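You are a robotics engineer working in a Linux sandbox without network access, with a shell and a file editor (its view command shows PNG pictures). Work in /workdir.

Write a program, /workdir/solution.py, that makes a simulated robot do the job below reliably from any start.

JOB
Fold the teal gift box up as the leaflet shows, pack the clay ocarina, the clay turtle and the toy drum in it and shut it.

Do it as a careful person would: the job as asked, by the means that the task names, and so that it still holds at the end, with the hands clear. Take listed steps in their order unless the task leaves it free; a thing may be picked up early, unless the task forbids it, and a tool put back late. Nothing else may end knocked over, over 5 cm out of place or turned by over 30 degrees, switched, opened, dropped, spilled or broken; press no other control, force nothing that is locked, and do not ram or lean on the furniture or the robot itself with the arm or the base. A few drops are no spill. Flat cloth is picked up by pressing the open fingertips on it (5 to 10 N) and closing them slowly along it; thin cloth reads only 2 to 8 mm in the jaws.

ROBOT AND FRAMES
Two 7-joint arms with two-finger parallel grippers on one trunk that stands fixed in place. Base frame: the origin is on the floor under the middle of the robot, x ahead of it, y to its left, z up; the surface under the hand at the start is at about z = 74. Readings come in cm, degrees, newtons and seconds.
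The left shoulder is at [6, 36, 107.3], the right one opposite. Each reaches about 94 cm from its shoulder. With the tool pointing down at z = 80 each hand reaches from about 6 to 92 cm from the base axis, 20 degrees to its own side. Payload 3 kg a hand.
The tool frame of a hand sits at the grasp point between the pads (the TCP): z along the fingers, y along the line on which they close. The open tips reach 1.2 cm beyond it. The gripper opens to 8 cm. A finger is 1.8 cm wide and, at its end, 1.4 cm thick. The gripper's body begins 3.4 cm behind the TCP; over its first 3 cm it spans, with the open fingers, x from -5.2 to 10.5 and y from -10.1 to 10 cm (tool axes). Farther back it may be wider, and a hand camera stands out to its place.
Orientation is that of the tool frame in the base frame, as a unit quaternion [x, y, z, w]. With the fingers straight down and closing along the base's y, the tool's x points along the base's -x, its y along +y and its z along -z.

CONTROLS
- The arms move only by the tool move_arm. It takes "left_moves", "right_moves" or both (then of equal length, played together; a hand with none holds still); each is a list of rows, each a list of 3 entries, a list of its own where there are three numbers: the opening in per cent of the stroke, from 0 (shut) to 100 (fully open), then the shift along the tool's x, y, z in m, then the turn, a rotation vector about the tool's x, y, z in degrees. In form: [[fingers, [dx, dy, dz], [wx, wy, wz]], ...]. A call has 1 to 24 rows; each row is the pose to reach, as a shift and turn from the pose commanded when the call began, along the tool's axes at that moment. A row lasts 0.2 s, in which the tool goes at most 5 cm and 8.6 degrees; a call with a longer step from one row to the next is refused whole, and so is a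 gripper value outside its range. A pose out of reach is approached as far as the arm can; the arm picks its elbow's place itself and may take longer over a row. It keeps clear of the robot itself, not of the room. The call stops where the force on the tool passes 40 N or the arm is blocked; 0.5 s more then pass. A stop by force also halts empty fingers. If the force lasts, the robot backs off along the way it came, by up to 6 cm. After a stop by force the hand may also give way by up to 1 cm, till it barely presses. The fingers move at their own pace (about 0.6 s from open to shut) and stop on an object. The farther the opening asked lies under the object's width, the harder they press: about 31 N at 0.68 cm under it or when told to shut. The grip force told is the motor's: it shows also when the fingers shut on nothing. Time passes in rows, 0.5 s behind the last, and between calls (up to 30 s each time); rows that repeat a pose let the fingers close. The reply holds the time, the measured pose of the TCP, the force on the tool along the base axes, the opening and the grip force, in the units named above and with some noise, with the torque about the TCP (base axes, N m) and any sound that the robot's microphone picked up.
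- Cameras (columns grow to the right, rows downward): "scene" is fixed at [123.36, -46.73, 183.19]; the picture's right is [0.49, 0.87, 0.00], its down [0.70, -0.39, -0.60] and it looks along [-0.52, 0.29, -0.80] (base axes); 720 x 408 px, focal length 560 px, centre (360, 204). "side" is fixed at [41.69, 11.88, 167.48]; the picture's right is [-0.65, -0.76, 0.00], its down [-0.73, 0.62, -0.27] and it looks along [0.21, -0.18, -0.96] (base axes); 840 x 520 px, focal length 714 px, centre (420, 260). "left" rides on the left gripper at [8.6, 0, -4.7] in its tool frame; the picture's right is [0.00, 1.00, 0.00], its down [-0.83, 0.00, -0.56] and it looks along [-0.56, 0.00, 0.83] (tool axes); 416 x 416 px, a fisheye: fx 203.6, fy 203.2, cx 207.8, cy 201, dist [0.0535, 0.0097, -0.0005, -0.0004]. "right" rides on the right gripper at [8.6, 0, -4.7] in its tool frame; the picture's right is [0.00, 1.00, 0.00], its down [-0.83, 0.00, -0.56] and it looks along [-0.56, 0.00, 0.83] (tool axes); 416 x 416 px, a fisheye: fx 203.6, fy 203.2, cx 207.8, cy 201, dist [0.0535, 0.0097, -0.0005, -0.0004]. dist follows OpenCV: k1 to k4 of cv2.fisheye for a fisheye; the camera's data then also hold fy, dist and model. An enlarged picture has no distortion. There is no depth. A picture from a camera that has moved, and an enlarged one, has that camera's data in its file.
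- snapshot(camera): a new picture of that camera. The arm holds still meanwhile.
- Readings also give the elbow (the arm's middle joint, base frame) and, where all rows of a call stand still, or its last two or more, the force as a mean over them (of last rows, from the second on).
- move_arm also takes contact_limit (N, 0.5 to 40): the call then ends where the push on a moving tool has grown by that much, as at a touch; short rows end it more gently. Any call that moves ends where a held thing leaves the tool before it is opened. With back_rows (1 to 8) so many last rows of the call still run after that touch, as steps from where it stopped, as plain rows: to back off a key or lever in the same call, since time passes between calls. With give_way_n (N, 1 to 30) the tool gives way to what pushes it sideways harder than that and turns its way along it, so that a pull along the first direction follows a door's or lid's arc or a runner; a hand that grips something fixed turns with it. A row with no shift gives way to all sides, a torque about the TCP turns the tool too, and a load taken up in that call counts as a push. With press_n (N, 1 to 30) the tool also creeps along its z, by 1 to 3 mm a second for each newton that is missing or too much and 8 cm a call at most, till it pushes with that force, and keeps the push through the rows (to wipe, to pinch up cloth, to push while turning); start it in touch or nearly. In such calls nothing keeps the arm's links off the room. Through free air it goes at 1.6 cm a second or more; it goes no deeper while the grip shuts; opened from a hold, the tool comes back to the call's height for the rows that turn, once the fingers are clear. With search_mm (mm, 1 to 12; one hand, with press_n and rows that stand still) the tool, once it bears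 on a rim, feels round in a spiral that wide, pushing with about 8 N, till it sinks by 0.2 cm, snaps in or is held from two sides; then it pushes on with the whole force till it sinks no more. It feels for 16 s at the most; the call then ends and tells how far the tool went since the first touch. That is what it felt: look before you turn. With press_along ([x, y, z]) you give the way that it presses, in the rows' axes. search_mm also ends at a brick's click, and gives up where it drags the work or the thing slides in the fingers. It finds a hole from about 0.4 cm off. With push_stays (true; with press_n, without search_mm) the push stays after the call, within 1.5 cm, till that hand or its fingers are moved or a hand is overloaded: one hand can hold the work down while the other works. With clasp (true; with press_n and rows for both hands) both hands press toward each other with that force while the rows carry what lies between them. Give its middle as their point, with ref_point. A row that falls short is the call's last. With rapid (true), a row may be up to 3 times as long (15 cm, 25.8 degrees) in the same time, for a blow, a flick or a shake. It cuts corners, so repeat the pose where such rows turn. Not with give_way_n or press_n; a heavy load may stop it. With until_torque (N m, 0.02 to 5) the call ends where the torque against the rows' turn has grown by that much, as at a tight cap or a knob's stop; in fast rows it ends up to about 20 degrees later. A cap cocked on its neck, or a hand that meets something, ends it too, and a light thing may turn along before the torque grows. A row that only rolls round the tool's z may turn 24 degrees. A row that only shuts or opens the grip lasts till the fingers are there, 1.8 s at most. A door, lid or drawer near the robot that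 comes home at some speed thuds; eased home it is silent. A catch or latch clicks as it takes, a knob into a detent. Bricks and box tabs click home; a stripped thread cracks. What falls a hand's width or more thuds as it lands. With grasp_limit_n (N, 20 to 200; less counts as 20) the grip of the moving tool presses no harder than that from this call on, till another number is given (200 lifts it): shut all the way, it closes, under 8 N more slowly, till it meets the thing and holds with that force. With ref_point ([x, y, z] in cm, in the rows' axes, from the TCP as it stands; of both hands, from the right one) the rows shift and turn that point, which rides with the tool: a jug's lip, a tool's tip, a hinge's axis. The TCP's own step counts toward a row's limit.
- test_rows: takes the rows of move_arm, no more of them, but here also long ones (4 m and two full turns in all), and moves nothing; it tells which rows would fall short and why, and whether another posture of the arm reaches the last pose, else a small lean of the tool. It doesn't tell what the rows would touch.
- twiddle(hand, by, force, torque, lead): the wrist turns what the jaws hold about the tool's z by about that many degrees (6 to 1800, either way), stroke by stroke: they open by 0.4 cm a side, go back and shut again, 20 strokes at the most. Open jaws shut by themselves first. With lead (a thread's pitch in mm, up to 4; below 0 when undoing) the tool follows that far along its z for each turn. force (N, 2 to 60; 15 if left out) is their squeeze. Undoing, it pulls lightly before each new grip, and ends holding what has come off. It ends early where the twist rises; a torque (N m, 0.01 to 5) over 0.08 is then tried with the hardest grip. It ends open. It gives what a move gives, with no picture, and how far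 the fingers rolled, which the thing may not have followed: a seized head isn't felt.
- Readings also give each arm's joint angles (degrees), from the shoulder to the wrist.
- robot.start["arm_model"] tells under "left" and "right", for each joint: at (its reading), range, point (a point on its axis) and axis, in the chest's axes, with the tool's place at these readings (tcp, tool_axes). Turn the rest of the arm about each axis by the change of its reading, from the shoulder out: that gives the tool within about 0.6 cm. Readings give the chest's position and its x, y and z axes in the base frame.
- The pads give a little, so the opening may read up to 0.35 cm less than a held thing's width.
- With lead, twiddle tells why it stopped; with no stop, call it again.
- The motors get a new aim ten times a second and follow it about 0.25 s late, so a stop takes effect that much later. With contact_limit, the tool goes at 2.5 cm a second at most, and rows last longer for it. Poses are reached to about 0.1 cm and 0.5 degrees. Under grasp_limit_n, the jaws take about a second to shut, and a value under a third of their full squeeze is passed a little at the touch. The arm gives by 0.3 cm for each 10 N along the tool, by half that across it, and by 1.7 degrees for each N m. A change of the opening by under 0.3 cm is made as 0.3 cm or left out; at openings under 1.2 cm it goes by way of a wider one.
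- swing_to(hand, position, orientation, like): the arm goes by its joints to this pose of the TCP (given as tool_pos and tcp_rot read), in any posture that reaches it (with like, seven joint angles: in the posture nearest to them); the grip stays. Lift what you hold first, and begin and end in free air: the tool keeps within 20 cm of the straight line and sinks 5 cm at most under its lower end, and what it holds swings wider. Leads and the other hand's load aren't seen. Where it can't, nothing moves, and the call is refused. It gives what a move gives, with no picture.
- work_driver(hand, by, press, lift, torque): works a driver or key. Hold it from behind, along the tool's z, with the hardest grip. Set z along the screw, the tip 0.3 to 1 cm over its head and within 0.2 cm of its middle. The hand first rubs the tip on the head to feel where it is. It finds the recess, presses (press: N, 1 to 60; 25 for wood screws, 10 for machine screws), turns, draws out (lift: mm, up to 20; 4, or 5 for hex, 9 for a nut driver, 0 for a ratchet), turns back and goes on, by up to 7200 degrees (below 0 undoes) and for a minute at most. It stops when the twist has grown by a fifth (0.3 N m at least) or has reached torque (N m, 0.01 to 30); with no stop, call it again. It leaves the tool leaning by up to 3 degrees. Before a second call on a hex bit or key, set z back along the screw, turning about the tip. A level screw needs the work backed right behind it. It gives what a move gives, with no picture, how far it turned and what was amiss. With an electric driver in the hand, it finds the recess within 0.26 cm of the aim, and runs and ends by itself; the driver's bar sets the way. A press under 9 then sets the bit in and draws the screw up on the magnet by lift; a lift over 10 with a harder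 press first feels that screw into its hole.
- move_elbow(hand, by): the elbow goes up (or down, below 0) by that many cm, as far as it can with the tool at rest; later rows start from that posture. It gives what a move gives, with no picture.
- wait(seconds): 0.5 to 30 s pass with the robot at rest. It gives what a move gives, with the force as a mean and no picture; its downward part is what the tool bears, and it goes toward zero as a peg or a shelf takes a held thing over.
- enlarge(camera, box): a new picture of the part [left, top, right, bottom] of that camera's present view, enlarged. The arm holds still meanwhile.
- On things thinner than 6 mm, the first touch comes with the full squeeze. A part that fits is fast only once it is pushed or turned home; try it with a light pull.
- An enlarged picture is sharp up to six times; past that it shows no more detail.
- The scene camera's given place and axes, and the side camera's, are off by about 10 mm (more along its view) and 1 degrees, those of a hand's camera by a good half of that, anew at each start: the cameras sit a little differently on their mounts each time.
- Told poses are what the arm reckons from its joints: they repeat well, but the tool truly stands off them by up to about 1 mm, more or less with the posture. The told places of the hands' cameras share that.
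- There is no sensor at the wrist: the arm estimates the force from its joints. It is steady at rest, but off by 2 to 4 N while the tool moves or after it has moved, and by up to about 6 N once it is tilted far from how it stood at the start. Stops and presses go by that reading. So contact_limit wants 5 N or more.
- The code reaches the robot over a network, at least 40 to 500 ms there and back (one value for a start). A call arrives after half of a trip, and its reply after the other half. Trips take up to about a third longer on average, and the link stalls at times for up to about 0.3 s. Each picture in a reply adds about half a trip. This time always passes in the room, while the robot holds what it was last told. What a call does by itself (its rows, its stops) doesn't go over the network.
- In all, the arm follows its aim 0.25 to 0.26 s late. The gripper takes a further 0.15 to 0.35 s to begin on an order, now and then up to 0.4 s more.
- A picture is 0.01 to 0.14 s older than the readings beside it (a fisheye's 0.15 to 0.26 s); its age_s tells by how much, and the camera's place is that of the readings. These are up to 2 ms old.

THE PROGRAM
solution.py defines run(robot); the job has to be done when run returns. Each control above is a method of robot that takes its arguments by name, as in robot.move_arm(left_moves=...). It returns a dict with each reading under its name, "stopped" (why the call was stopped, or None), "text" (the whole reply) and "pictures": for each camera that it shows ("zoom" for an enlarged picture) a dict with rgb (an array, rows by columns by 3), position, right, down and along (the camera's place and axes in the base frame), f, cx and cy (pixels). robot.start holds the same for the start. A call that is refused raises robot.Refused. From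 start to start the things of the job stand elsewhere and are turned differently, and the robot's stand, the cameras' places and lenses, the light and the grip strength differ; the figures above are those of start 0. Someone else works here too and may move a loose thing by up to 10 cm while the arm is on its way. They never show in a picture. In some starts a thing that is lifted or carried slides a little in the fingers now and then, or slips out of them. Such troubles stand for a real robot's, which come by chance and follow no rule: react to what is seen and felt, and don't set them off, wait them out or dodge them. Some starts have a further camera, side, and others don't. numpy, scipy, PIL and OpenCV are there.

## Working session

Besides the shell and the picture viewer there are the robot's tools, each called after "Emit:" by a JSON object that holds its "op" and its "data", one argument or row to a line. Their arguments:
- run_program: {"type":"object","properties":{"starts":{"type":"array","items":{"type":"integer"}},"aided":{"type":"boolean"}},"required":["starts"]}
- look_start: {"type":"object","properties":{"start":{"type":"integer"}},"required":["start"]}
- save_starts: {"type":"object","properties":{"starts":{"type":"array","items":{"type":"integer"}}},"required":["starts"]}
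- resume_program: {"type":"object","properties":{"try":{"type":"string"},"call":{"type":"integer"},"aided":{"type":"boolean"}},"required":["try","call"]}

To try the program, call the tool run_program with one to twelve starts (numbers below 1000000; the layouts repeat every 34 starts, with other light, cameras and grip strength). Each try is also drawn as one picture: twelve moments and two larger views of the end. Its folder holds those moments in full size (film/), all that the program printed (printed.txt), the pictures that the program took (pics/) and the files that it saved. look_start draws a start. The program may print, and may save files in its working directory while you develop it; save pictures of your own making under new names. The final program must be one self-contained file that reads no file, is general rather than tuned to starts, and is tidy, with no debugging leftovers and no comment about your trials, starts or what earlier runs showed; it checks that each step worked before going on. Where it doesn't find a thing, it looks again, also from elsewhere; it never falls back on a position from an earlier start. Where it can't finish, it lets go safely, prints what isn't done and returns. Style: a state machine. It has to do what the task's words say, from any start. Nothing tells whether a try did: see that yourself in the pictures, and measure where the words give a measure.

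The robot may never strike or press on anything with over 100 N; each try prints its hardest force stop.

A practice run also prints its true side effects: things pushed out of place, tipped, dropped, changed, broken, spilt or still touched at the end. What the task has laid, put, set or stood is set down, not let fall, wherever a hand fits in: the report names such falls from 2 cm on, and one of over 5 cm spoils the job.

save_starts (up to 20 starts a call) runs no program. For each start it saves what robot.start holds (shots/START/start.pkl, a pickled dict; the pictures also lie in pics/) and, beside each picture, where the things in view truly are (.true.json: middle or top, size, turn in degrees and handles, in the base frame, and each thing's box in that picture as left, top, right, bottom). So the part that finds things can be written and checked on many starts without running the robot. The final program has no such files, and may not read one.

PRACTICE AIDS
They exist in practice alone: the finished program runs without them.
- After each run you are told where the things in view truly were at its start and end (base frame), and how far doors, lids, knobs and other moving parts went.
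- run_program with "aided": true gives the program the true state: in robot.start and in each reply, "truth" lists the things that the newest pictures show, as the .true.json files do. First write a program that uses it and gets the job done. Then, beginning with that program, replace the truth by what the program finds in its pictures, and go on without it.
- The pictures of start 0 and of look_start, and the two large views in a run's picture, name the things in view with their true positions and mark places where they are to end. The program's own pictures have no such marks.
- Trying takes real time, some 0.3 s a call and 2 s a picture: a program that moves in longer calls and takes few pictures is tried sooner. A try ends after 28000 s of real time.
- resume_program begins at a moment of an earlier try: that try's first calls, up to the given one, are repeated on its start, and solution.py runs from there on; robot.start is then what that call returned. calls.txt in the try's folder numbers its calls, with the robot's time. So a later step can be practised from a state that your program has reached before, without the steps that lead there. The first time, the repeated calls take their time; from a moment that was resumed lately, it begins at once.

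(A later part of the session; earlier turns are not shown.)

```bash
cd /workdir && sed -n 1,200p runs/041_start60/log.txt | awk '/STATE sides call 31/,/STATE ears call 103/' | cut -c1-220
```

```text
STATE sides call 31 t52
  32 t57 fold_side/send  L(3.82 0.02 11.98|-4 -1 1|4.0) R(-16.01 0.02 11.93|-1 1 -2|0.0) 
  33 t59 hold/send  L(3.84 0.03 1.04|-3 -1 2|4.0) 
  34 t61 touch/send*  L(3.83 0.03 0.37|-1 0 3|4.0) 
  35 t63 press/send  L(3.80 -0.03 0.32|5 7 24|4.0) 
  36 t65 lift_edge/send  R(-15.09 0.06 1.53|-1 2 2|0.0) 
  37 t67 touch/send  R(-14.87 0.08 0.05|-0 0 2|0.0) 
  38 t69 touch/send*  R(-14.22 0.11 0.10|-1 2 -1|0.0) 
  39 t70 lift_edge/send  R(-14.18 0.12 0.05|-5 6 3|0.0) 
  40 t74 lift_edge/send  R(-12.34 -0.02 3.56|-8 3 0|0.0) rs=49
  41 t76 lift_edge/send  R(-15.19 0.01 1.97|-1 1 -1|0.0) rs=20
  42 t80 push_over/send  R(-13.46 -0.01 0.53|0 2 -1|0.0) 
  43 t85 push_over/send  R(-7.00 -0.05 3.41|-4 2 2|0.0) rs=118
  44 t86 push_over/send  R(-6.11 -0.05 2.80|-4 1 2|0.0) rs=134
  45 t88 press/send  R(-5.84 -0.18 2.12|1 5 21|0.0) rbe=-22 rs=145 rfe=-22
  46 t90 push_over/send  R(-10.38 0.15 2.75|-1 3 1|0.0) rbe=-8 rs=75 rfe=-8
     resync right 1.01 0.0
  47 t91 push_over/send  R(-10.41 0.17 8.79|-1 -0 -1|0.0) 
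  48 t93 rise/send  L(3.86 0.05 14.78|-3 -2 1|4.0) R(-10.42 0.13 24.40|-0 2 -1|0.0) 
     resync left 1.22 0.0
  49 t95 views_from/send  L(14.97 5.94 27.97|-2 -1 1|8.0) R(-15.09 5.83 28.01|-2 1 -1|8.0) 
  50 t96 swing right [-52.7, -25.3, 59.6, 137.6, 25.8, 58.6, -100.0] [-24.0, -15.2, 33.2, 138.7, 10.3, 54.5, -87.9] 
LOOK 52 (57.1 -12.9 90.4) mis 0.022 cpu 0.2 err -0.07 -0.03 0.4 ls=0/0 rs=74/75
TOYS oca?(25.8 -32.6)e0.5 tur(29.1 -8.0)e0.5 dru(28.9 -8.0)e8.9
STATE sides call 52 t96
  53 t100 fold_side/send  L(16.00 -0.08 12.03|-3 -2 2|0.0) R(-3.78 -0.01 11.97|-2 1 -1|4.0) 
  54 t103 hold/send  R(-3.79 -0.05 1.09|-2 1 1|4.0) 
  55 t105 touch/send*  R(-3.78 0.01 0.43|0 1 -1|4.0) 
  56 t106 press/send  R(-3.78 -0.02 0.38|-2 9 23|4.0) 
  57 t109 lift_edge/send  L(15.07 0.06 1.54|-2 -2 3|0.0) 
  58 t111 touch/send  L(14.89 0.05 0.07|-2 -2 2|0.0) 
  59 t113 touch/send*  L(14.02 0.04 0.09|-1 -1 -2|0.0) 
  60 t114 lift_edge/send  L(13.98 0.02 0.07|4 1 1|0.0) 
  61 t118 lift_edge/send  L(11.92 0.04 3.59|-4 -1 0|0.0) ls=12
  62 t120 lift_edge/send  L(15.06 -0.05 1.96|-4 -0 0|0.0) 
  63 t123 push_over/send  L(13.40 -0.05 0.44|-1 -1 2|0.0) 
  64 t129 push_over/send  L(6.80 -0.04 3.46|2 1 2|0.0) ls=116
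  65 t130 push_over/send  L(5.81 -0.06 2.84|-1 -2 5|0.0) ls=134
  66 t132 press/send  L(5.54 -0.18 2.17|-4 3 21|0.0) lbe=-19 ls=144 lfe=-19
  67 t134 push_over/send  L(10.38 0.16 2.68|-2 -0 1|0.0) lbe=-6 ls=74 lfe=-6
     resync left 1.11 0.0
  68 t136 push_over/send  L(10.37 0.10 8.55|-4 1 0|0.0) 
  69 t137 rise/send  L(10.36 0.04 24.22|-4 -0 -0|0.0) R(-3.83 0.08 14.94|0 2 0|4.0) 
     resync right 1.07 0.0
  70 t139 views_from/send  L(14.96 5.71 27.88|-1 -0 1|8.0) R(-14.93 5.88 27.98|-0 1 -0|8.0) 
     resync left 0.26 0.0
  71 t142 swing left [5.8, 6.4, 31.9, 117.7, -3.9, 57.0, -49.9] [16.1, 5.9, 21.3, 117.8, -2.4, 56.9, -51.0] 
LOOK 73 (57.2 -12.9 90.4) mis 0.028 cpu 0.3 err -0.16 0.00 0.4 ls=75/74 rs=73/75
TOYS oca?(25.9 -32.4)e0.5 tur(29.1 -7.9)e0.6 dru(28.9 -7.9)e9.0
STATE sides call 73 t142
STATE ears call 73 t142
  74 t146 fold_ears/send  L(8.02 0.01 12.02|-2 -1 2|5.0) R(-13.94 -0.07 12.96|-0 3 0|6.5) 
  75 t148 fold_ears/send  L(8.00 -0.01 2.70|-2 -1 2|5.0) 
  76 t150 grip/send  L(7.98 -0.03 2.77|-2 -0 2|0.3) ls=82
  77 t151 fold_ears/send  L(8.52 -0.04 2.62|-2 -2 3|0.3) ls=70
  78 t154 fold_ears/send  R(-8.40 6.59 2.56|-0 2 0|7.6) 
  79 t160 fold_ears/send  R(-5.97 -0.56 2.58|1 2 -2|6.5) rbe=159 rs=68
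  80 t162 fold_ears/send  R(-5.75 5.96 8.55|-0 3 -1|6.8) rbe=82
  81 t165 fold_ears/send  R(-8.79 -6.85 2.89|-5 1 4|7.7) rs=29 rfe=-2
  82 t170 fold_ears/send  R(-6.00 0.49 2.60|1 1 -1|6.5) rs=53 rfe=-5
  83 t173 fold_ears/send  R(-5.81 -6.06 8.59|1 2 -3|6.8) 
  84 t175 fold_ears/send  R(-14.93 -0.07 13.96|-2 -0 -1|6.6) 
  85 t178 fold_ears/send  L(8.02 0.02 2.71|-2 -2 1|4.0) ls=74
  86 t179 rise/send  L(7.99 0.05 16.00|-3 -1 2|4.0) R(-14.97 -0.09 27.31|-1 3 -2|6.6) 
  87 t182 views_from/send  L(15.05 5.94 27.94|-3 3 0|8.0) R(-14.99 5.85 27.94|0 -1 -1|8.0) 
  88 t184 swing right [-25.8, -14.7, 34.8, 138.1, 10.4, 54.4, -88.4] [-8.0, -12.8, 17.6, 138.3, 4.9, 53.9, -84.1] 
LOOK 90 (57.2 -13.0 90.6) mis 0.022 cpu 0.3 err -0.03 -0.01 -0.4 ls=75/74 rs=54/53 lbe=-4/-6 lfe=-4/-6 rbe=81/82 rfe=-6/-5
TOYS oca?(25.8 -32.5)e0.5 tur(29.1 -7.9)e0.6 dru(28.9 -7.9)e8.9
STATE ears call 90 t184
  91 t188 fold_ears/send  L(8.00 0.02 11.99|-2 -1 1|5.0) R(-14.00 -0.04 13.03|1 3 0|6.5) 
  92 t191 fold_ears/send  L(8.06 0.01 2.74|-1 -2 1|5.0) 
  93 t192 grip/send  L(8.00 0.00 2.80|-1 -0 4|0.3) ls=82
  94 t194 fold_ears/send  L(8.48 0.00 2.67|-2 -1 6|0.3) ls=70
  95 t197 fold_ears/send  R(-8.65 -6.73 2.78|-5 2 5|7.6) rs=26 rfe=-2
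  96 t202 fold_ears/send  R(-6.03 0.53 2.57|0 2 -1|6.4) rs=52 rfe=-5
  97 t205 fold_ears/send  R(-5.83 -5.97 8.57|-2 1 -4|6.9) 
  98 t207 fold_ears/send  R(-15.03 0.05 14.03|1 1 -2|6.6) 
  99 t209 fold_ears/send  L(8.00 0.01 2.68|-1 1 2|4.0) ls=74
  100 t210 rise/send  L(8.04 -0.03 16.03|-3 -1 2|4.0) R(-15.00 -0.01 27.37|-2 1 -1|6.6) 
  101 t214 views_from/send  L(14.96 5.91 28.03|-2 0 2|8.0) R(-15.01 5.91 27.98|0 2 0|8.0) 
LOOK 103 (57.2 -13.0 90.6) mis 0.022 cpu 0.3 err -0.10 0.03 -0.4 ls=76/74 rs=52/52 lbe=-4/-6 lfe=-4/-6 rbe=82/82 rfe=-6/-5
TOYS oca?(25.8 -32.5)e0.5 tur(29.1 -7.9)e0.5 dru(28.9 -7.9)e8.9
STATE ears call 103 t214
```

```bash
cd /workdir && awk '/STATE ears call 60/,/STATE ears call 90/' runs/041_start49/log.txt | cut -c1-220; echo; awk '/STATE ears call 64/,/STATE ears call 80/' runs/041_start47/log.txt | cut -c1-220
```

```text
STATE ears call 60 t131
  61 t136 fold_ears/send  L(7.92 -0.01 12.03|2 0 -1|5.0) R(-13.99 -0.00 13.04|-2 3 0|6.5) 
  62 t139 fold_ears/send  L(7.97 0.05 2.76|-0 1 1|5.0) 
  63 t141 grip/send  L(7.98 0.06 2.76|-1 1 0|0.3) ls=82
  64 t142 fold_ears/send  L(8.51 0.08 2.65|-1 -1 3|0.3) ls=70
  65 t146 fold_ears/send  R(-8.45 6.61 2.66|1 1 1|7.6) 
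  66 t151 fold_ears/send  R(-6.02 -0.58 2.70|1 2 1|6.5) rs=68 rbe=159
  67 t154 fold_ears/send  R(-5.87 5.96 8.68|0 2 -0|6.8) rbe=83
  68 t158 fold_ears/send  R(-9.14 -6.87 3.09|-19 -2 19|7.9) box 0.5 0.0 t0 rs=38 rfe=-3 ls=72
  69 t160 fold_ears/send*  R(-9.14 -7.10 3.52|-8 1 10|6.5) box 1.0 0.1 t0 rs=49 stopped in row 5 (right hand): the force on the tool passed its limit at 45 N (the readings are from after the stop); the commanded pose is 
## Trouble with ears: stopped in row 5 (right hand): the force on the tool passed its limit at 45 N (the readings are from after the stop); the commanded pose is now the measured one
  70 t161 let_go/send  L(9.18 0.54 3.34|0 -2 -2|1.3) R(-8.92 -7.05 3.76|-2 0 1|7.5) box 0.8 0.0 t0 rs=59
  71 t163 rise/send  L(8.91 0.50 15.97|-1 -2 -1|1.3) R(-8.92 -7.06 16.44|-1 2 1|7.5) box 0.3 -0.1 t0 
     resync left 0.69 0.9
     resync right 0.32 0.0
  72 t167 views_from/send  L(14.99 5.89 27.98|-1 -1 1|8.0) R(-15.22 5.81 28.04|0 -0 -1|7.8) box 0.3 -0.1 t0 
     resync right 0.26 0.0
  73 t169 swing left [-50.0, -29.6, 77.7, 128.9, 33.0, 62.6, -80.2] [-4.2, -6.9, 37.2, 131.0, 5.0, 54.4, -59.4] 
LOOK 75 (41.9 -6.5 268.9) mis 0.036 cpu 0.3 err 0.04 -0.02 -0.1 ls=67/71 rs=69/60 lbe=3/-10 lfe=2/-10 rbe=84/82 rfe=0/-5
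TOYS oca(18.2 23.9)e0.2 tur(16.3 14.9)e0.8 dru(19.4 4.2)e0.3
STATE ears call 75 t169
  76 t175 fold_ears/send  L(7.96 -0.04 12.01|-2 -0 -0|5.0) R(-13.89 0.09 13.02|-1 1 2|6.4) 
  77 t177 fold_ears/send  L(7.99 0.01 2.72|1 0 0|5.0) 
  78 t179 grip/send  L(8.01 0.02 2.79|2 1 2|0.3) ls=82
  79 t181 fold_ears/send  L(8.54 0.03 2.66|-1 -1 2|0.3) ls=70
  80 t184 fold_ears/send  R(-8.39 -6.42 2.65|-5 0 6|7.7) rs=24 rfe=-2
  81 t190 fold_ears/send  R(-5.85 0.84 2.61|0 0 2|6.5) rs=51 rfe=-4
     resync right 0.31 0.0
  82 t193 fold_ears/send  R(-5.86 -6.16 8.57|-1 1 -0|6.8) 
  83 t195 fold_ears/send  R(-15.09 -0.26 13.96|1 0 0|6.5) 
     resync right 0.29 0.0
  84 t197 fold_ears/send  L(8.00 -0.01 2.74|1 1 -1|4.0) ls=77
  85 t199 rise/send  L(8.07 -0.05 15.95|-2 0 -2|4.0) R(-15.17 -0.36 27.23|1 2 -0|6.5) 
  86 t202 views_from/send  L(14.97 5.92 28.00|-0 -1 -3|8.0) R(-15.06 5.91 28.08|-0 -1 1|8.0) 
  87 t204 swing left [-8.3, -6.5, 40.9, 130.3, 5.1, 54.7, -61.6] [17.9, -5.1, 15.2, 130.4, 1.5, 54.5, -59.0] 
  88 t206 swing right [13.3, -16.4, 5.5, 142.4, 2.1, 53.4, -71.3] [1.4, -16.5, 17.2, 141.9, 6.0, 54.2, -74.7] 
LOOK 90 (41.9 -6.5 268.7) mis 0.035 cpu 0.3 err 0.01 -0.00 -0.3 ls=76/77 rs=52/51 lbe=-8/-10 lfe=-9/-10 rbe=85/82 rfe=43/-4
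TOYS oca?(18.2 23.9)e0.2 tur(16.2 14.8)e0.8 dru(19.4 4.2)e0.3
STATE ears call 90 t206

STATE ears call 64 t117
  65 t121 fold_ears/send  L(8.03 -0.03 12.04|-1 -1 0|5.0) R(-14.02 0.01 13.00|-1 1 2|6.5) 
  66 t123 fold_ears/send  L(8.00 -0.01 2.77|-0 0 1|5.0) 
  67 t127 grip/send  L(8.03 0.02 2.81|2 4 8|0.3) ls=82
  68 t128 fold_ears/send  L(8.46 0.05 2.64|-0 1 3|0.3) ls=70
  69 t131 fold_ears/send  R(-8.45 6.65 2.64|-1 -0 1|7.7) 
  70 t136 fold_ears/send  R(-6.03 -0.52 2.59|1 2 1|6.5) rbe=160 rs=67
  71 t139 fold_ears/send  R(-5.87 6.05 8.58|-2 -1 -0|6.8) rbe=82
  72 t141 fold_ears/send  R(-8.48 -6.65 2.62|-0 1 1|7.7) 
  73 t146 fold_ears/send  R(-5.96 0.57 2.67|0 0 1|6.5) rfe=160
  74 t149 fold_ears/send  R(-5.88 -5.94 8.58|-1 0 1|6.9) rfe=82
  75 t151 fold_ears/send  R(-14.97 0.04 13.97|-1 -0 1|6.6) 
  76 t153 fold_ears/send  L(8.02 0.00 2.71|0 0 1|4.0) ls=74
  77 t154 rise/send  L(8.04 0.04 15.96|-1 -1 -1|4.0) R(-15.04 0.05 27.23|-1 -1 1|6.6) 
  78 t157 views_from/send  L(14.96 5.95 28.04|-0 -2 -0|8.0) R(-14.98 5.88 28.02|-1 -0 0|7.8) 
LOOK 80 (56.7 -14.7 91.5) mis 0.033 cpu 0.3 err 0.01 -0.10 -0.5 ls=76/74 rs=70/67 lbe=-5/-8 lfe=-5/-8 rbe=81/82 rfe=84/82
TOYS oca?(15.8 -24.7)e0.4 tur(20.8 -0.3)e0.8 dru(17.4 14.8)e0.1
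STATE ears call 80 t157
```

```bash
cd /workdir && awk '/STATE inner wall call 128/,/STATE inner wall call 146/' runs/041_start47/log.txt | cut -c1-220; echo; awk '/STATE front wall call 107/,/LOOK 119/' runs/041_start36/log.txt | cut -c1-220;  awk '/STATE inner wall call 151/,0' runs/041_start36/log.txt | cut -c1-330 | head -90
```

```text
STATE inner wall call 128 t269
  129 t273 way/send  L(9.42 2.00 3.60|0 -0 -1|0.0) R(-9.45 1.90 3.64|-2 -1 0|0.0) rs=80 ls=77
  130 t275 way/send  L(8.49 1.94 3.55|7 -0 1|0.0) R(-8.48 1.91 3.60|-9 -2 0|0.0) rs=92 ls=92 rfe=88 lfe=88
  131 t277 way/send  L(10.48 2.04 12.82|-1 -1 -1|0.0) R(-10.51 1.86 12.77|-3 0 -0|0.0) rs=75 ls=75 rfe=82 lfe=83
  132 t280 lock_front/send  L(7.89 4.05 14.06|-1 -1 -0|5.0) R(-3.08 -18.66 13.97|-1 0 2|4.6) 
  133 t282 lock_front/send  L(7.90 4.05 3.33|-1 -1 1|5.0) 
  134 t285 grip/send  L(7.73 4.04 3.36|0 -2 4|0.3) ls=88
  135 t286 lock_front/send  R(-3.11 -18.22 7.22|-0 1 1|4.6) 
  136 t292 lock_front/send  R(-3.02 -7.95 7.31|-1 -2 2|4.6) fw=85 wt=61 rfe=102 lfe=89 iw=8
  137 t292 lock_front/send  R(-3.03 -7.25 7.04|-1 -1 2|4.6) fw=90 rfe=110
  138 t296 lock_front/send*  R(-3.01 -6.89 5.46|-1 1 7|4.6) rs=89 wt=83 iw=11
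  139 t299 lock_front/send  R(-3.10 -17.59 13.57|-2 0 1|4.6) rs=75 fw=48 wt=43 rfe=82 lfe=85 iw=4
     resync right 0.44 1.0
  140 t301 lock_front/send  L(7.66 4.08 14.03|-1 -1 -1|4.0) ls=75 lfe=83
## Trouble with inner wall: the inner wall does not lie against the front wall
  141 t302 let_go/send  L(7.66 4.06 14.54|-1 -0 0|5.0) R(-3.09 -17.60 14.06|-2 0 -0|5.6) 
  142 t304 rise/send  L(7.60 4.00 16.57|-0 -0 0|5.0) R(-3.04 -17.63 16.06|-2 1 -0|5.6) 
  143 t307 views_from/send  L(14.87 11.29 28.14|-1 -1 -0|7.8) R(-14.97 11.34 27.98|-0 0 1|8.0) 
  144 t309 swing left [54.8, -0.3, -11.9, 124.6, -0.4, 55.9, -46.3] [54.6, -0.4, -12.0, 124.9, 0.2, 55.7, -46.2] 
LOOK 146 (56.5 -14.9 90.5) mis 0.050 cpu 0.3 err 0.07 -0.03 -0.5 ls=78/75 rs=78/75 fw=50/48 wt=52/43 iw=-7/4
TOYS oca?(16.5 -24.8)e0.4 tur(21.2 -0.1)e0.9 dru(17.3 14.9)e0.1
STATE inner wall call 146 t309

STATE front wall call 107 t244
  108 t248 hold_lid_flat/send  L(2.48 16.52 14.03|0 -1 1|5.0) 
  109 t251 hold/send  L(2.52 16.51 1.22|2 1 1|5.0) 
  110 t253 touch/send*  L(2.49 16.47 0.69|1 -0 4|5.0) 
  111 t254 press/send  L(2.48 16.45 0.56|5 2 22|5.0) 
  112 t257 curl_front/send  R(0.05 -20.03 13.89|1 1 -1|1.7) 
  113 t260 lift_edge/send  R(-0.08 -20.01 1.34|1 0 -1|0.0) 
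  114 t262 touch/send*  R(-0.02 -19.83 -0.03|1 1 -0|0.0) 
## Trouble with front wall: something lies in the way of the right hand
  115 t263 let_go/send  L(2.25 16.43 0.65|-1 -1 10|6.0) R(-0.03 -19.87 0.47|0 1 -1|1.0) 
  116 t265 rise/send  L(2.50 16.56 15.75|1 -1 1|6.0) R(0.08 -19.88 16.05|1 0 -2|1.0) 
     resync left 0.85 0.0
  117 t268 views_from/send  L(15.01 6.68 28.10|1 0 -0|8.0) R(-14.97 6.64 28.13|1 -0 -2|8.0) 
LOOK 119 (53.2 -4.1 89.9) mis 0.036 cpu 0.3 err 0.07 -0.04 -0.1 ls=71/68 rs=83/82 fw=0/0 wt=1/-0 iw=0/-0
STATE inner wall call 151 t345
  152 t350 way/send  L(9.45 2.00 3.70|0 2 1|0.0) R(-9.66 2.11 3.72|1 2 -1|0.0) box -0.6 -0.0 t0 ls=73
  153 t352 way/send  L(8.48 1.98 3.69|5 -0 1|0.0) R(-8.62 2.10 3.74|-4 1 -2|0.0) rs=92 rfe=88 ls=92 lfe=88
  154 t355 way/send  L(10.55 1.97 12.97|0 1 0|0.0) R(-10.31 1.98 12.87|1 0 -0|0.0) rs=82 rfe=85 ls=76 lfe=83
  155 t358 lock_front/send  L(7.93 3.94 14.09|0 -0 1|5.0) R(-2.74 -18.60 13.81|1 1 -2|4.6) 
     resync right 0.33 0.0
  156 t361 lock_front/send  L(7.89 3.95 3.42|-0 0 2|5.0) 
  157 t363 grip/send  L(7.80 3.96 3.45|0 0 1|0.3) ls=88
  158 t364 lock_front/send  R(-3.11 -17.98 7.38|2 0 0|4.6) 
  159 t370 lock_front/send  R(-3.09 -7.82 7.41|2 -1 0|4.6) rfe=92 fw=84 wt=63 iw=7 lfe=89
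  160 t371 lock_front/send  R(-3.09 -7.06 7.13|2 -0 1|4.6) rfe=98 fw=88
  161 t375 lock_front/send  R(-3.03 -6.96 2.21|2 0 1|4.6) rs=90 rfe=90 wt=94 iw=55
  162 t380 lock_front/send*  R(-3.12 -6.73 2.19|2 -0 -1|1.2) wt=77 iw=102 stopped in row 14 (right hand): the held thing left the tool; the commanded pose is now the measured one
## Trouble with inner wall: stopped in row 14 (right hand): the held thing left the tool; the commanded pose is now the measured one
  163 t381 let_go/send  L(7.82 3.99 3.91|1 0 1|1.3) R(-3.10 -6.75 2.74|2 -0 -3|2.2) 
  164 t383 rise/send  L(7.83 4.07 17.15|0 1 -1|1.3) R(-3.14 -6.65 16.01|2 1 -1|2.2) 
  165 t386 views_from/send  L(15.07 11.38 28.13|-0 -0 1|8.0) R(-15.04 11.33 27.97|1 1 -1|8.0) 
  166 t389 swing left [79.3, -22.8, -42.6, 142.1, -18.4, 56.6, -40.7] [33.1, -16.6, 1.9, 142.8, 0.8, 53.7, -55.6] 
LOOK 168 (53.0 -4.0 90.2) mis 0.032 cpu 0.3 err 0.00 0.03 0.2 ls=91/89 rs=90/89 fw=89/90 wt=100/77 iw=88/102
TOYS oca(18.6 -11.4)e0.1 tur(25.1 -13.2)e0.4 dru(18.3 9.1)e0.1
STATE inner wall call 168 t389
  169 t393 way/send  L(9.44 2.02 3.65|-0 1 0|0.0) R(-9.40 1.94 3.64|0 0 -0|0.0) 
  170 t396 way/send  L(8.58 1.96 3.55|9 0 0|0.0) R(-8.55 1.90 3.59|-7 0 -2|0.0) rs=92 ls=92
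  171 t398 way/send  L(10.52 2.04 12.88|0 0 0|0.0) R(-10.53 1.98 12.84|2 -1 -3|0.0) 
  172 t402 lock_front/send  L(7.93 4.03 13.95|0 -1 0|5.0) R(-2.96 -18.58 14.07|1 0 -1|4.6) 
  173 t405 lock_front/send  L(7.97 3.97 3.27|0 -1 1|5.0) 
  174 t406 grip/send  L(7.78 4.02 3.27|0 -1 0|0.3) ls=88
  175 t408 lock_front/send  R(-2.95 -18.08 7.40|2 0 1|4.6) 
  176 t414 lock_front/send  R(-3.00 -7.85 7.35|1 -0 -2|4.6) 
  177 t415 lock_front/send  R(-2.97 -7.14 7.12|2 -0 -2|4.6) 
  178 t419 lock_front/send  R(-3.00 -7.20 2.14|2 1 -0|4.6) 
  179 t425 lock_front/send  R(-3.03 -6.91 2.13|2 -0 -0|0.9) 
  180 t426 grip/send  R(-3.02 -6.91 2.13|3 -0 0|0.9) 
  181 t429 lock_front/send  R(-2.97 -6.85 14.11|2 -1 -1|3.0) 
  182 t431 lock_front/send  L(7.75 4.03 14.03|1 -1 0|4.0) 
  183 t432 rise/send  L(7.72 4.00 15.96|2 -0 -1|4.0) R(-3.06 -6.85 15.97|2 0 -2|3.0) 
  184 t436 views_from/send  L(15.06 11.37 28.02|-0 2 0|8.0) R(-15.07 11.30 28.02|2 0 -2|8.0) 
  185 t438 swing left [92.5, -29.0, -54.6, 141.5, -27.4, 59.4, -33.2] [39.5, -16.7, -4.3, 142.8, -1.5, 53.7, -53.4] 
  186 t439 swing right [15.3, -24.3, 9.7, 149.5, 5.2, 54.5, -69.1] [10.0, -24.9, 14.9, 149.5, 8.0, 54.8, -71.2] 
LOOK 188 (53.1 -4.0 90.6) mis 0.034 cpu 0.2 err 0.08 0.01 0.6 ls=90/89 rs=90/89 fw=90/90
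TOYS oca(18.4 -11.4)e0.1 tur(25.0 -13.3)e0.4 dru(18.3 9.1)e0.2
STATE tabs call 188 t439
  189 t445 click_tabs/send  R(-3.98 -6.77 6.37|1 0 -1|0.0) 
  190 t447 touch/send*  R(-4.02 -6.70 5.50|1 1 0|0.0) 
  191 t449 press/send  R(-3.99 -6.85 5.44|-1 3 16|0.0) box 0.1 0.0 t1 wt=82 iw=97 heard: click, click
  192 t450 click_tabs/send  R(-4.06 -6.69 7.56|2 1 -2|0.0) 
     resync right 0.90 0.0
  193 t452 click_tabs/send  R(4.08 -6.71 6.39|1 -1 -1|0.0) 
  194 t454 touch/send*  R(4.10 -6.69 5.47|1 1 -0|0.0) 
  195 t456 press/send  R(4.10 -6.93 5.45|-1 3 16|0.0) box 0.1 0.0 t2 
  196 t457 click_tabs/send  R(4.01 -6.71 7.44|3 2 -2|0.0) 
     resync right 1.04 0.0
  197 t458 rise/send  L(15.07 11.36 30.05|0 -0 0|8.0) R(4.02 -6.74 16.05|2 -2 -1|0.0) 
  198 t462 views_from/send  L(14.96 11.31 28.06|0 1 -0|8.0) R(-14.96 11.36 28.01|2 0 -2|8.0) 
  199 t463 swing left [39.4, -16.6, -4.1, 142.7, -1.4, 53.8, -52.9] [21.9, -17.0, 12.9, 142.7, 4.7, 53.9, -57.7] 
LOOK 201 (53.1 -4.0 90.6) mis 0.032 cpu 0.1 err 0.09 0.02 -0.4 ls=91/89 rs=90/89 fw=89/90
TOYS oca(18.4 -11.4)e0.1 tur(25.0 -13.3)e0.4 dru(18.3 9.1)e0.2
STATE back wall call 201 t463
  202 t468 hold_lid/send  R(-4.37 16.70 1.45|0 -0 2|4.0) 
  203 t469 hold/send  R(-4.35 16.85 1.29|1 0 -1|4.0) 
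  204 t470 touch/send*  R(-4.43 16.73 0.43|1 0 0|4.0) 
  205 t472 press/send  R(-4.40 16.75 0.38|-2 3 24|4.0) 
  206 t474 bend_flap/send  L(7.86 25.54 19.97|1 -0 1|1.4)  q [32.4, -18.0, 25.5, 156.1, 11.7, 40.6, -41.5] [23.3, 24.1, 20.8, 152.7, 32.0, -2.2, -80.6] left hand out of reach, approached as far as the arm can: row 5 (row 5: the arm would meet the other arm; short by 4.4 cm and 0.0 degrees)
## Trouble with back wall: the left hand fell short of its pose
  207 t475 let_go/send  L(7.85 25.52 20.47|1 -0 0|2.4) R(-4.38 16.73 0.41|-0 0 9|5.0) 
  208 t476 rise/send*  L(7.86 25.60 20.63|1 1 -0|2.4) R(-4.36 16.85 0.46|3 0 0|5.0)  q [32.6, -19.0, 25.2, 155.8, 11.9, 41.8, -41.7] [21.9, 24.2, 22.2, 153.0, 31.6, -2.8, -80.6] left hand out of reach, approached as far as the arm can: row 1 (row 1: the arm would meet the other arm; short by 1.3 cm and 0.0 degrees) stopped in ro
## While letting go: stopped in row 2 (left hand): the arm was blocked (arm near the other arm); the commanded pose is now the measured one
  209 t477 rise/send  L(7.96 25.56 21.60|1 1 1|2.4) R(-4.38 16.71 4.34|2 -1 -1|5.0)  q [32.9, -20.5, 24.7, 155.4, 12.2, 43.8, -42.1] [23.6, 15.2, 20.7, 155.5, 30.9, 3.7, -78.1] left hand out of reach, approached as far as the arm can: row 1 (row 1: the arm would meet the other arm; short by 1.3 cm and 0.0 degrees)
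Traceback (most recent call last):
  File "solution.py", line 1417, in run
    state = getattr(self, state.replace(' ', '_'))()
  File "solution.py", line 1521, in state
    nxt=fn()
  File "solution.py", line 1298, in back_wall
    self.folder.bend_flap(self.box)
    ~~~~~~~~~~~~~~~~~~~~~^^^^^^^^^^
  File "solution.py", line 1010, in bend_flap
    self.arms.go(hand, crease.finger_back(FLAP + 1.5, 16, head))
    ~~~~~~~~~~~~^^^^^^^^^^^^^^^^^^^^^^^^^^^^^^^^^^^^^^^^^^^^^^^^
  File "solution.py", line 221, in go
    return self.move({hand: poses}, **options)
           ~~~~~~~~~^^^^^^^^^^^^^^^^^^^^^^^^^^
  File "solution.py", line 206, in move
    return self._send(rows, options)
           ~~~~~~~~~~^^^^^^^^^^^^^^^
  File "solution.py", line 1506, in send
    r=send0(rows,o)
  File "solution.py", line 199, in _send
    raise Failed(trouble)
<run_path>.Failed: the left hand fell short of its pose
```

```bash
cd /workdir && awk '/STATE sides call 19/,/STATE sides call 75/' runs/041_start36/log.txt | grep -E "push_over|press|LOOK" | cut -c1-170; for r in 037_start13 037_start15 037_start2 037_start26 040_start2; do echo == $r; grep -E "[lr]s=1[2-9][0-9]|LOOK.* ls=" runs/$r/log.txt | head -7 | cut -c1-200; done; ls runs | head -40 | tr '\n' ' '
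```

```text
  23 t42 press/send  L(3.83 -0.14 0.39|5 7 24|4.0) 
  30 t60 push_over/send  R(-13.15 0.02 0.42|0 1 -2|0.0) 
  31 t66 push_over/send  R(-6.61 0.02 3.39|-2 1 2|0.0) rs=121
  32 t67 push_over/send  R(-5.77 0.05 2.75|-4 1 4|0.0) rs=136 rfe=-3 rbe=-3
  33 t69 press/send  R(-5.33 0.01 2.18|2 5 23|0.0) rs=147 rfe=-27 rbe=-27
  34 t71 push_over/send  R(-10.41 0.10 2.81|3 2 -1|0.0) rs=77 rfe=-11 rbe=-11
  35 t72 push_over/send  R(-10.39 0.09 8.81|2 1 -2|0.0) 
LOOK 40 (53.1 -4.1 89.7) mis 0.024 cpu 0.2 err 0.06 0.08 -0.3 ls=-0/0 rs=65/77
  44 t90 press/send  L(3.78 -0.09 0.39|5 6 25|4.0) 
  45 t93 push_over/send  R(-13.32 0.15 0.55|-0 0 -2|0.0) 
  46 t99 push_over/send  R(-6.76 0.16 3.45|-2 0 -1|0.0) rs=118
  47 t101 push_over/send  R(-5.83 0.13 2.76|0 -0 2|0.0) rs=136
  48 t102 press/send  R(-5.53 0.08 1.94|3 7 21|0.0) rs=148 rfe=-31 rbe=-31 q [20.1, 39.2, 15.3, 118.8, -4.3, 17.9, -54.6] [16.5, 30.6, 11.4, 130.4, 9.6, 15.5, -73.2]
  49 t104 push_over/send  R(-10.35 0.11 2.79|2 -2 -1|0.0) rs=81 rfe=-14 rbe=-14
  50 t106 push_over/send  R(-10.36 0.07 8.78|1 0 -2|0.0) 
LOOK 54 (53.1 -4.1 89.8) mis 0.028 cpu 0.2 err 0.07 0.03 -0.2 ls=0/0 rs=81/81
  58 t120 press/send  R(-3.80 -0.15 0.38|-2 7 23|3.9) 
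  65 t138 push_over/send  L(13.44 0.02 0.50|-0 -1 -0|0.0) 
  66 t143 push_over/send  L(6.96 -0.05 3.45|3 -0 3|0.0) ls=118
  67 t145 push_over/send  L(6.05 -0.07 2.79|3 1 4|0.0) ls=135
  68 t146 press/send  L(5.63 -0.08 2.24|-1 4 22|0.0) ls=145 lfe=-22 lbe=-22
  69 t148 push_over/send  L(10.51 0.06 2.71|0 -1 1|0.0) ls=76 lfe=-8 lbe=-8
  70 t150 push_over/send  L(10.57 0.06 8.65|2 -0 2|0.0) 
LOOK 75 (53.2 -4.1 89.8) mis 0.036 cpu 0.2 err 0.08 0.03 -0.2 ls=75/76 rs=80/81
== 037_start13
LOOK 101 (54.9 -13.4 95.6) mis 0.015 cpu 0.2 err 0.02 0.21 -0.4 ls=-0/0 rs=19/20
LOOK 112 (54.8 -13.4 95.4) mis 0.019 cpu 0.2 err -0.06 0.20 0.4 ls=-0/0 rs=20/20
LOOK 123 (54.8 -13.4 95.4) mis 0.019 cpu 0.2 err 0.05 0.15 0.4 ls=-0/0 rs=20/20
== 037_start15
LOOK 40 (44.1 -4.9 268.7) mis 0.013 cpu 0.3 err -0.16 0.21 -0.3 ls=-0/0 rs=19/21
LOOK 50 (44.1 -4.9 268.8) mis 0.012 cpu 0.2 err -0.15 0.19 -0.2 ls=-0/0 rs=20/21
LOOK 60 (44.1 -5.0 268.7) mis 0.015 cpu 0.2 err -0.14 0.10 -0.3 ls=-0/0 rs=20/21
== 037_start2
LOOK 46 (55.1 -4.0 90.3) mis 0.016 cpu 0.3 err -0.04 0.14 0.3 ls=20/20 rs=19/20
  48 t86 fold_sides/arc  L(7.13 -0.15 2.42|6 -1 6|0.0) R(-7.08 -0.05 2.32|-5 1 2|0.0) box 1.3 0.2 t0 rs=99 lbe=-6 ls=139 lfe=-6
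  49 t90 fold_sides/arc*  L(6.46 -0.42 2.19|3 1 5|0.9) R(-6.35 -0.25 1.47|-4 1 5|0.0) box 1.0 0.1 t0 rs=135 lbe=-25 ls=146 lfe=-24 stopped in row 14 (left hand): the force on the tool passed its limit
  50 t93 let_go/let_go  L(6.34 -0.35 15.65|-1 -1 -0|1.9) box 1.2 0.1 t0 rs=132 lbe=-9 ls=83 lfe=-9
LOOK 54 (55.0 -0.3 92.8) mis 0.036 cpu 0.2 err -0.14 0.08 -0.2 ls=71/83 rs=74/75
LOOK 63 (52.4 -1.3 90.3) mis 0.041 cpu 0.1 err -0.13 0.07 0.3 ls=85/83 rs=77/74
  65 t121 fold_sides/arc  L(6.92 0.02 2.45|-0 -0 3|0.0) R(-6.79 0.03 2.33|-4 -0 3|0.0) box 0.4 0.2 t0 rs=124 ls=130
== 037_start26
LOOK 56 (57.8 -11.1 89.5) mis 0.012 cpu 0.2 err -0.09 -0.02 0.5 ls=2/3 rs=20/20
LOOK 71 (57.9 -11.2 89.3) mis 0.015 cpu 0.2 err -0.03 -0.04 0.3 ls=21/22 rs=20/20
  73 t141 fold_sides/arc  L(7.24 -0.17 2.68|12 1 7|0.0) R(-7.39 -0.01 2.27|-14 -1 -2|0.0) box 1.3 -0.4 t7 lbe=-6 rs=78 ls=140 lfe=-6
  74 t144 fold_sides/arc  L(6.39 -0.34 1.86|19 4 23|0.0) R(-6.25 -0.01 1.22|-12 4 10|0.0) box 1.1 -0.5 t0 rbe=-3 lbe=-33 rs=138 rfe=-3 ls=151 lfe=-33
LOOK 79 (58.1 -10.5 89.2) mis 0.045 cpu 0.2 err -0.16 -0.03 0.2 ls=84/84 rs=71/71
  81 t159 fold_sides/arc  L(6.83 0.01 2.45|2 2 3|0.0) R(-6.95 0.01 2.37|-3 0 3|0.0) box 0.4 -0.0 t0 rs=119 ls=133
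  82 t163 fold_sides/arc  L(6.16 -0.06 1.70|16 9 23|0.0) R(-6.11 -0.07 1.68|-11 4 20|0.0) box 0.4 -0.1 t0 rbe=-11 lbe=-30 rs=142 rfe=-10 ls=150 lfe=-30
== 040_start2
LOOK 132 (52.2 -0.9 89.7) mis 0.031 cpu 0.3 err -0.04 0.05 -0.3 ls=79/76 rs=84/81 fw=2/1 wt=28/39 iw=14/4
LOOK 146 (52.1 -0.9 89.5) mis 0.034 cpu 0.3 err -0.03 0.12 -0.5 ls=78/76 rs=82/80 fw=40/40 wt=37/35 iw=3/4
LOOK 166 (52.1 -0.8 89.5) mis 0.038 cpu 0.3 err -0.10 0.12 0.5 ls=91/88 rs=90/88 fw=91/90
003_start25 004_start25 005_start25 006_start25 007_start25 008_start25 009_start25 010_start25 011_start25 012_start2 013_start2 014_start2 015_start2 016_start2 017_start2 018_start2 019_start2 020_start2 021_start2 022_start2 023_start2 024_start2 025_start2 026_start2 027_start2 028_start2 029_start2 030_start2 031_start2 032_start2 033_start2 034_start2 036_start11 036_start13 036_start14 036_start15 036_start16 036_start17 036_start22 036_start23 
```

```bash
cd /workdir && cat build.py; ls dev; cat dev/x*.py | head -80; cat dev/sub.py; grep -n "flap" dev/f14.py | head -20
```

```text
#!/usr/bin/env python3
"""build.py final | dev [truth] [stop=STATE] [trouble=N] [ck=RUNDIR:CALL]"""
import sys,glob,base64
src=''.join(open(f).read() for f in sorted(glob.glob('/workdir/src/*.py')))
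a=sys.argv[1:]; kv=dict(x.split('=') for x in a if '=' in x)
if a[0]=='dev':
    res,c0=None,0
    if 'ck' in kv:
        d,c0=kv['ck'].split(':'); res=base64.b64encode(open('/workdir/runs/%s/ck%03d.pkl'%(d,int(c0)),'rb').read()).decode()
    src+='\n\nUSE_TRUTH=%r; STOP_AT=%r; MAX_TROUBLE=%s; CALL0=%s; FINE=%r; RESUME=%r\n'%('truth' in a,kv.get('stop'),kv.get('trouble',0),c0,kv.get('fine','').split(',') if 'fine' in kv else None,res)+open('/workdir/dev/hook.py').read()
if 'x' in kv: src+='\n'+open('/workdir/'+kv['x']).read()
compile(src,'solution.py','exec'); open('/workdir/solution.py','w').write(src); print(len(src.splitlines()),'lines')
desks.pkl
e1.py
e2.py
e3.py
e4.py
e5.py
e6.py
e7.py
e8.py
f1.py
f10.py
f11.py
f12.py
f13.py
f14.py
f15.py
f16.py
f17.py
f2.py
f3.py
f4.py
f5.py
f6.py
f7.py
f8.py
f9.py
hook.py
lib0.py
lib1.py
load.py
m.py
mkdesk.py
p1.py
rect.py
s1.py
sub.py
tops.py
v1.py
v2.py
v3.py
x1.py
x2.py
def run(robot):
    arms=Arms(robot); pickle.dump(robot.start['arm_model'],open('model.pkl','wb'))
    def test(ways):
        rows=arms._rows(ways,40,70,arms.aim); moves={}
        for hand,poses in rows.items():
            place,axes,_=arms.aim[hand]
            moves[hand+'_moves']=[[float(np.clip(p.opening*12.5,0,100)),((p.place-place)@axes/100).tolist(),np.degrees(Rotation.from_matrix(axes.T@p.axes).as_rotvec()).tolist()] for p in poses]
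        return robot.test_rows(**moves),len(poses)
    data=[]
    def note(tag):
        r=arms.reply; data.append((tag,{h:(arms.measured(h),r[h+'_joint angles'],r[h+'_elbow']) for h in HANDS}))
        log(tag,*[(h,r[h+'_joint angles'],r[h+'_elbow']) for h in HANDS])
    box=Box(55,-13.4,95.5)
    up=lambda p: lifted(p,30)
    look={h:box.pose((15*SIDE[h],6,32),outward(h),opening=8) for h in HANDS}
    arms.move({h:[p] for h,p in look.items()}); note('look')
    hold=box.pose((-3.5,0,0.45),180,8,0,2); work=box.pose((16,0,12),90)
    r,n=test({'right':[over(hold,14),hold,hold,hold],'left':[work,work,box.pose((16,0,1),90),box.pose((5,0,1),90)]})
    log(n,{k:v for k,v in r.items() if k!='pictures'})
    for name,l,rr in [('a',work,hold),('b',box.pose((6,0,2),0,10),box.pose((-6,0,2),180,10)),('c',box.pose((2.5,16.5,0.6),90,6,-6),box.pose((0,-17,2),180)),
        ('d',Frame(0,0).pose((88,13,0),180,32),box.pose((-25,0,10),180)),('e',Frame(0,0).pose((88,13,0),0,-32),box.pose((-25,0,10),180)),('f',look['left'],look['right'])]:
        try: arms.move({'left':[up(l)],'right':[up(rr)]})
        except Exception as e: log('EXC',e,arms.reply['text'][-400:])
        note(name)
        if name=='a':
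            for by in (-8,8):
                r=robot.move_elbow(hand='right',by=by); arms.reply=r; note('elbow %d'%by); log(r['text'][-300:])
    pickle.dump(data,open('data.pkl','wb'))
def swing(arms,hand):
    pose=arms.measured(hand); line=pose.place-WRIST*pose.axes[:,2]-SHOULDER[hand]; line/=np.linalg.norm(line)
    left=np.cross((0,0,1),line); arm=vec(*arms.reply[hand+'_elbow'])-SHOULDER[hand]
    return np.degrees(np.arctan2(SIDE[hand]*arm@left,arm@np.cross(line,left)))
def run(robot):
    spy=Spy(robot); job=Job(spy); spy.job=job; arms=job.arms
    def true():
        b=spy.T['teal gift box']; return Box(*b['centre'][:2],b['yaw'])
    job.box=box=true()
    def note(tag): log(tag,'t%.0f'%arms.reply['time_s'],*[(h,round(swing(arms,h)),arms.reply[h+'_joint angles']) for h in HANDS])
    note('start')
    arms.move({h:[box.pose((15*SIDE[h],6,28),outward(h),opening=8)] for h in HANDS}); note('look')
    for h in HANDS:
        for by in (10,-1.5,10,-1.5,-2,10,-0.7):
            try: arms.reply=robot.move_elbow(hand=h,by=by); note('%s %s'%(h,by))
            except Exception as e: log('EXC',h,by,e)
    for mode,force,step,delta in [('press',8,0.8,(-4,0,-25)),('pos',8,0.8,(0,0,15)),('pos',8,0.3,(0,0,-15)),('pos',14,0.8,(5,0,0)),('press',14,0.8,(-5,0,0)),('press',14,1.6,(5,0,0))]:
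        job.box=box=true(); goal=box.stand+delta
        ways={h:[b.pose((10.2*SIDE[h],0,0.45),outward(h),8,0,6) for b in (box,*sweep(box,goal))] for h in HANDS}
        arms.move({h:[over(ways[h][0],10),lifted(ways[h][0],0.8)] for h in HANDS}); note('down')
        arms.move({h:[lifted(ways[h][0],0.2)]*8 for h in HANDS},press_n=force)
        sunk={h:arms.aim[h].place[2]-ways[h][0].place[2] for h in HANDS}; log(sunk)
        if mode=='press': arms.move({h:[lifted(p,sunk[h]) for p in ways[h][1:]] for h in HANDS},step=step,turn=step*3,press_n=force)
        else: arms.move({h:[lifted(p,sunk[h]) for p in ways[h][1:]] for h in HANDS},step=step,turn=step*3)
        arms.move({h:[arms.raised(h,3)] for h in HANDS},step=1)
        log('RESULT',mode,force,step,delta,true().stand-box.stand); note('after')
def sub(path, old, new):
    s=open(path).read(); assert s.count(old)==1,(path,s.count(old),old[:70]); open(path,'w').write(s.replace(old,new))
def cut(path, start, end, new):
    s=open(path).read(); a=s.index(start); b=s.index(end,a+1); open(path,'w').write(s[:a]+new+s[b:])
A,B,C,D,E,F,G=['/workdir/src/'+n+'.py' for n in 'a_head b_arms c_box d_eyes e_plan f_steps g_job'.split()]; H='/workdir/dev/hook.py'
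```

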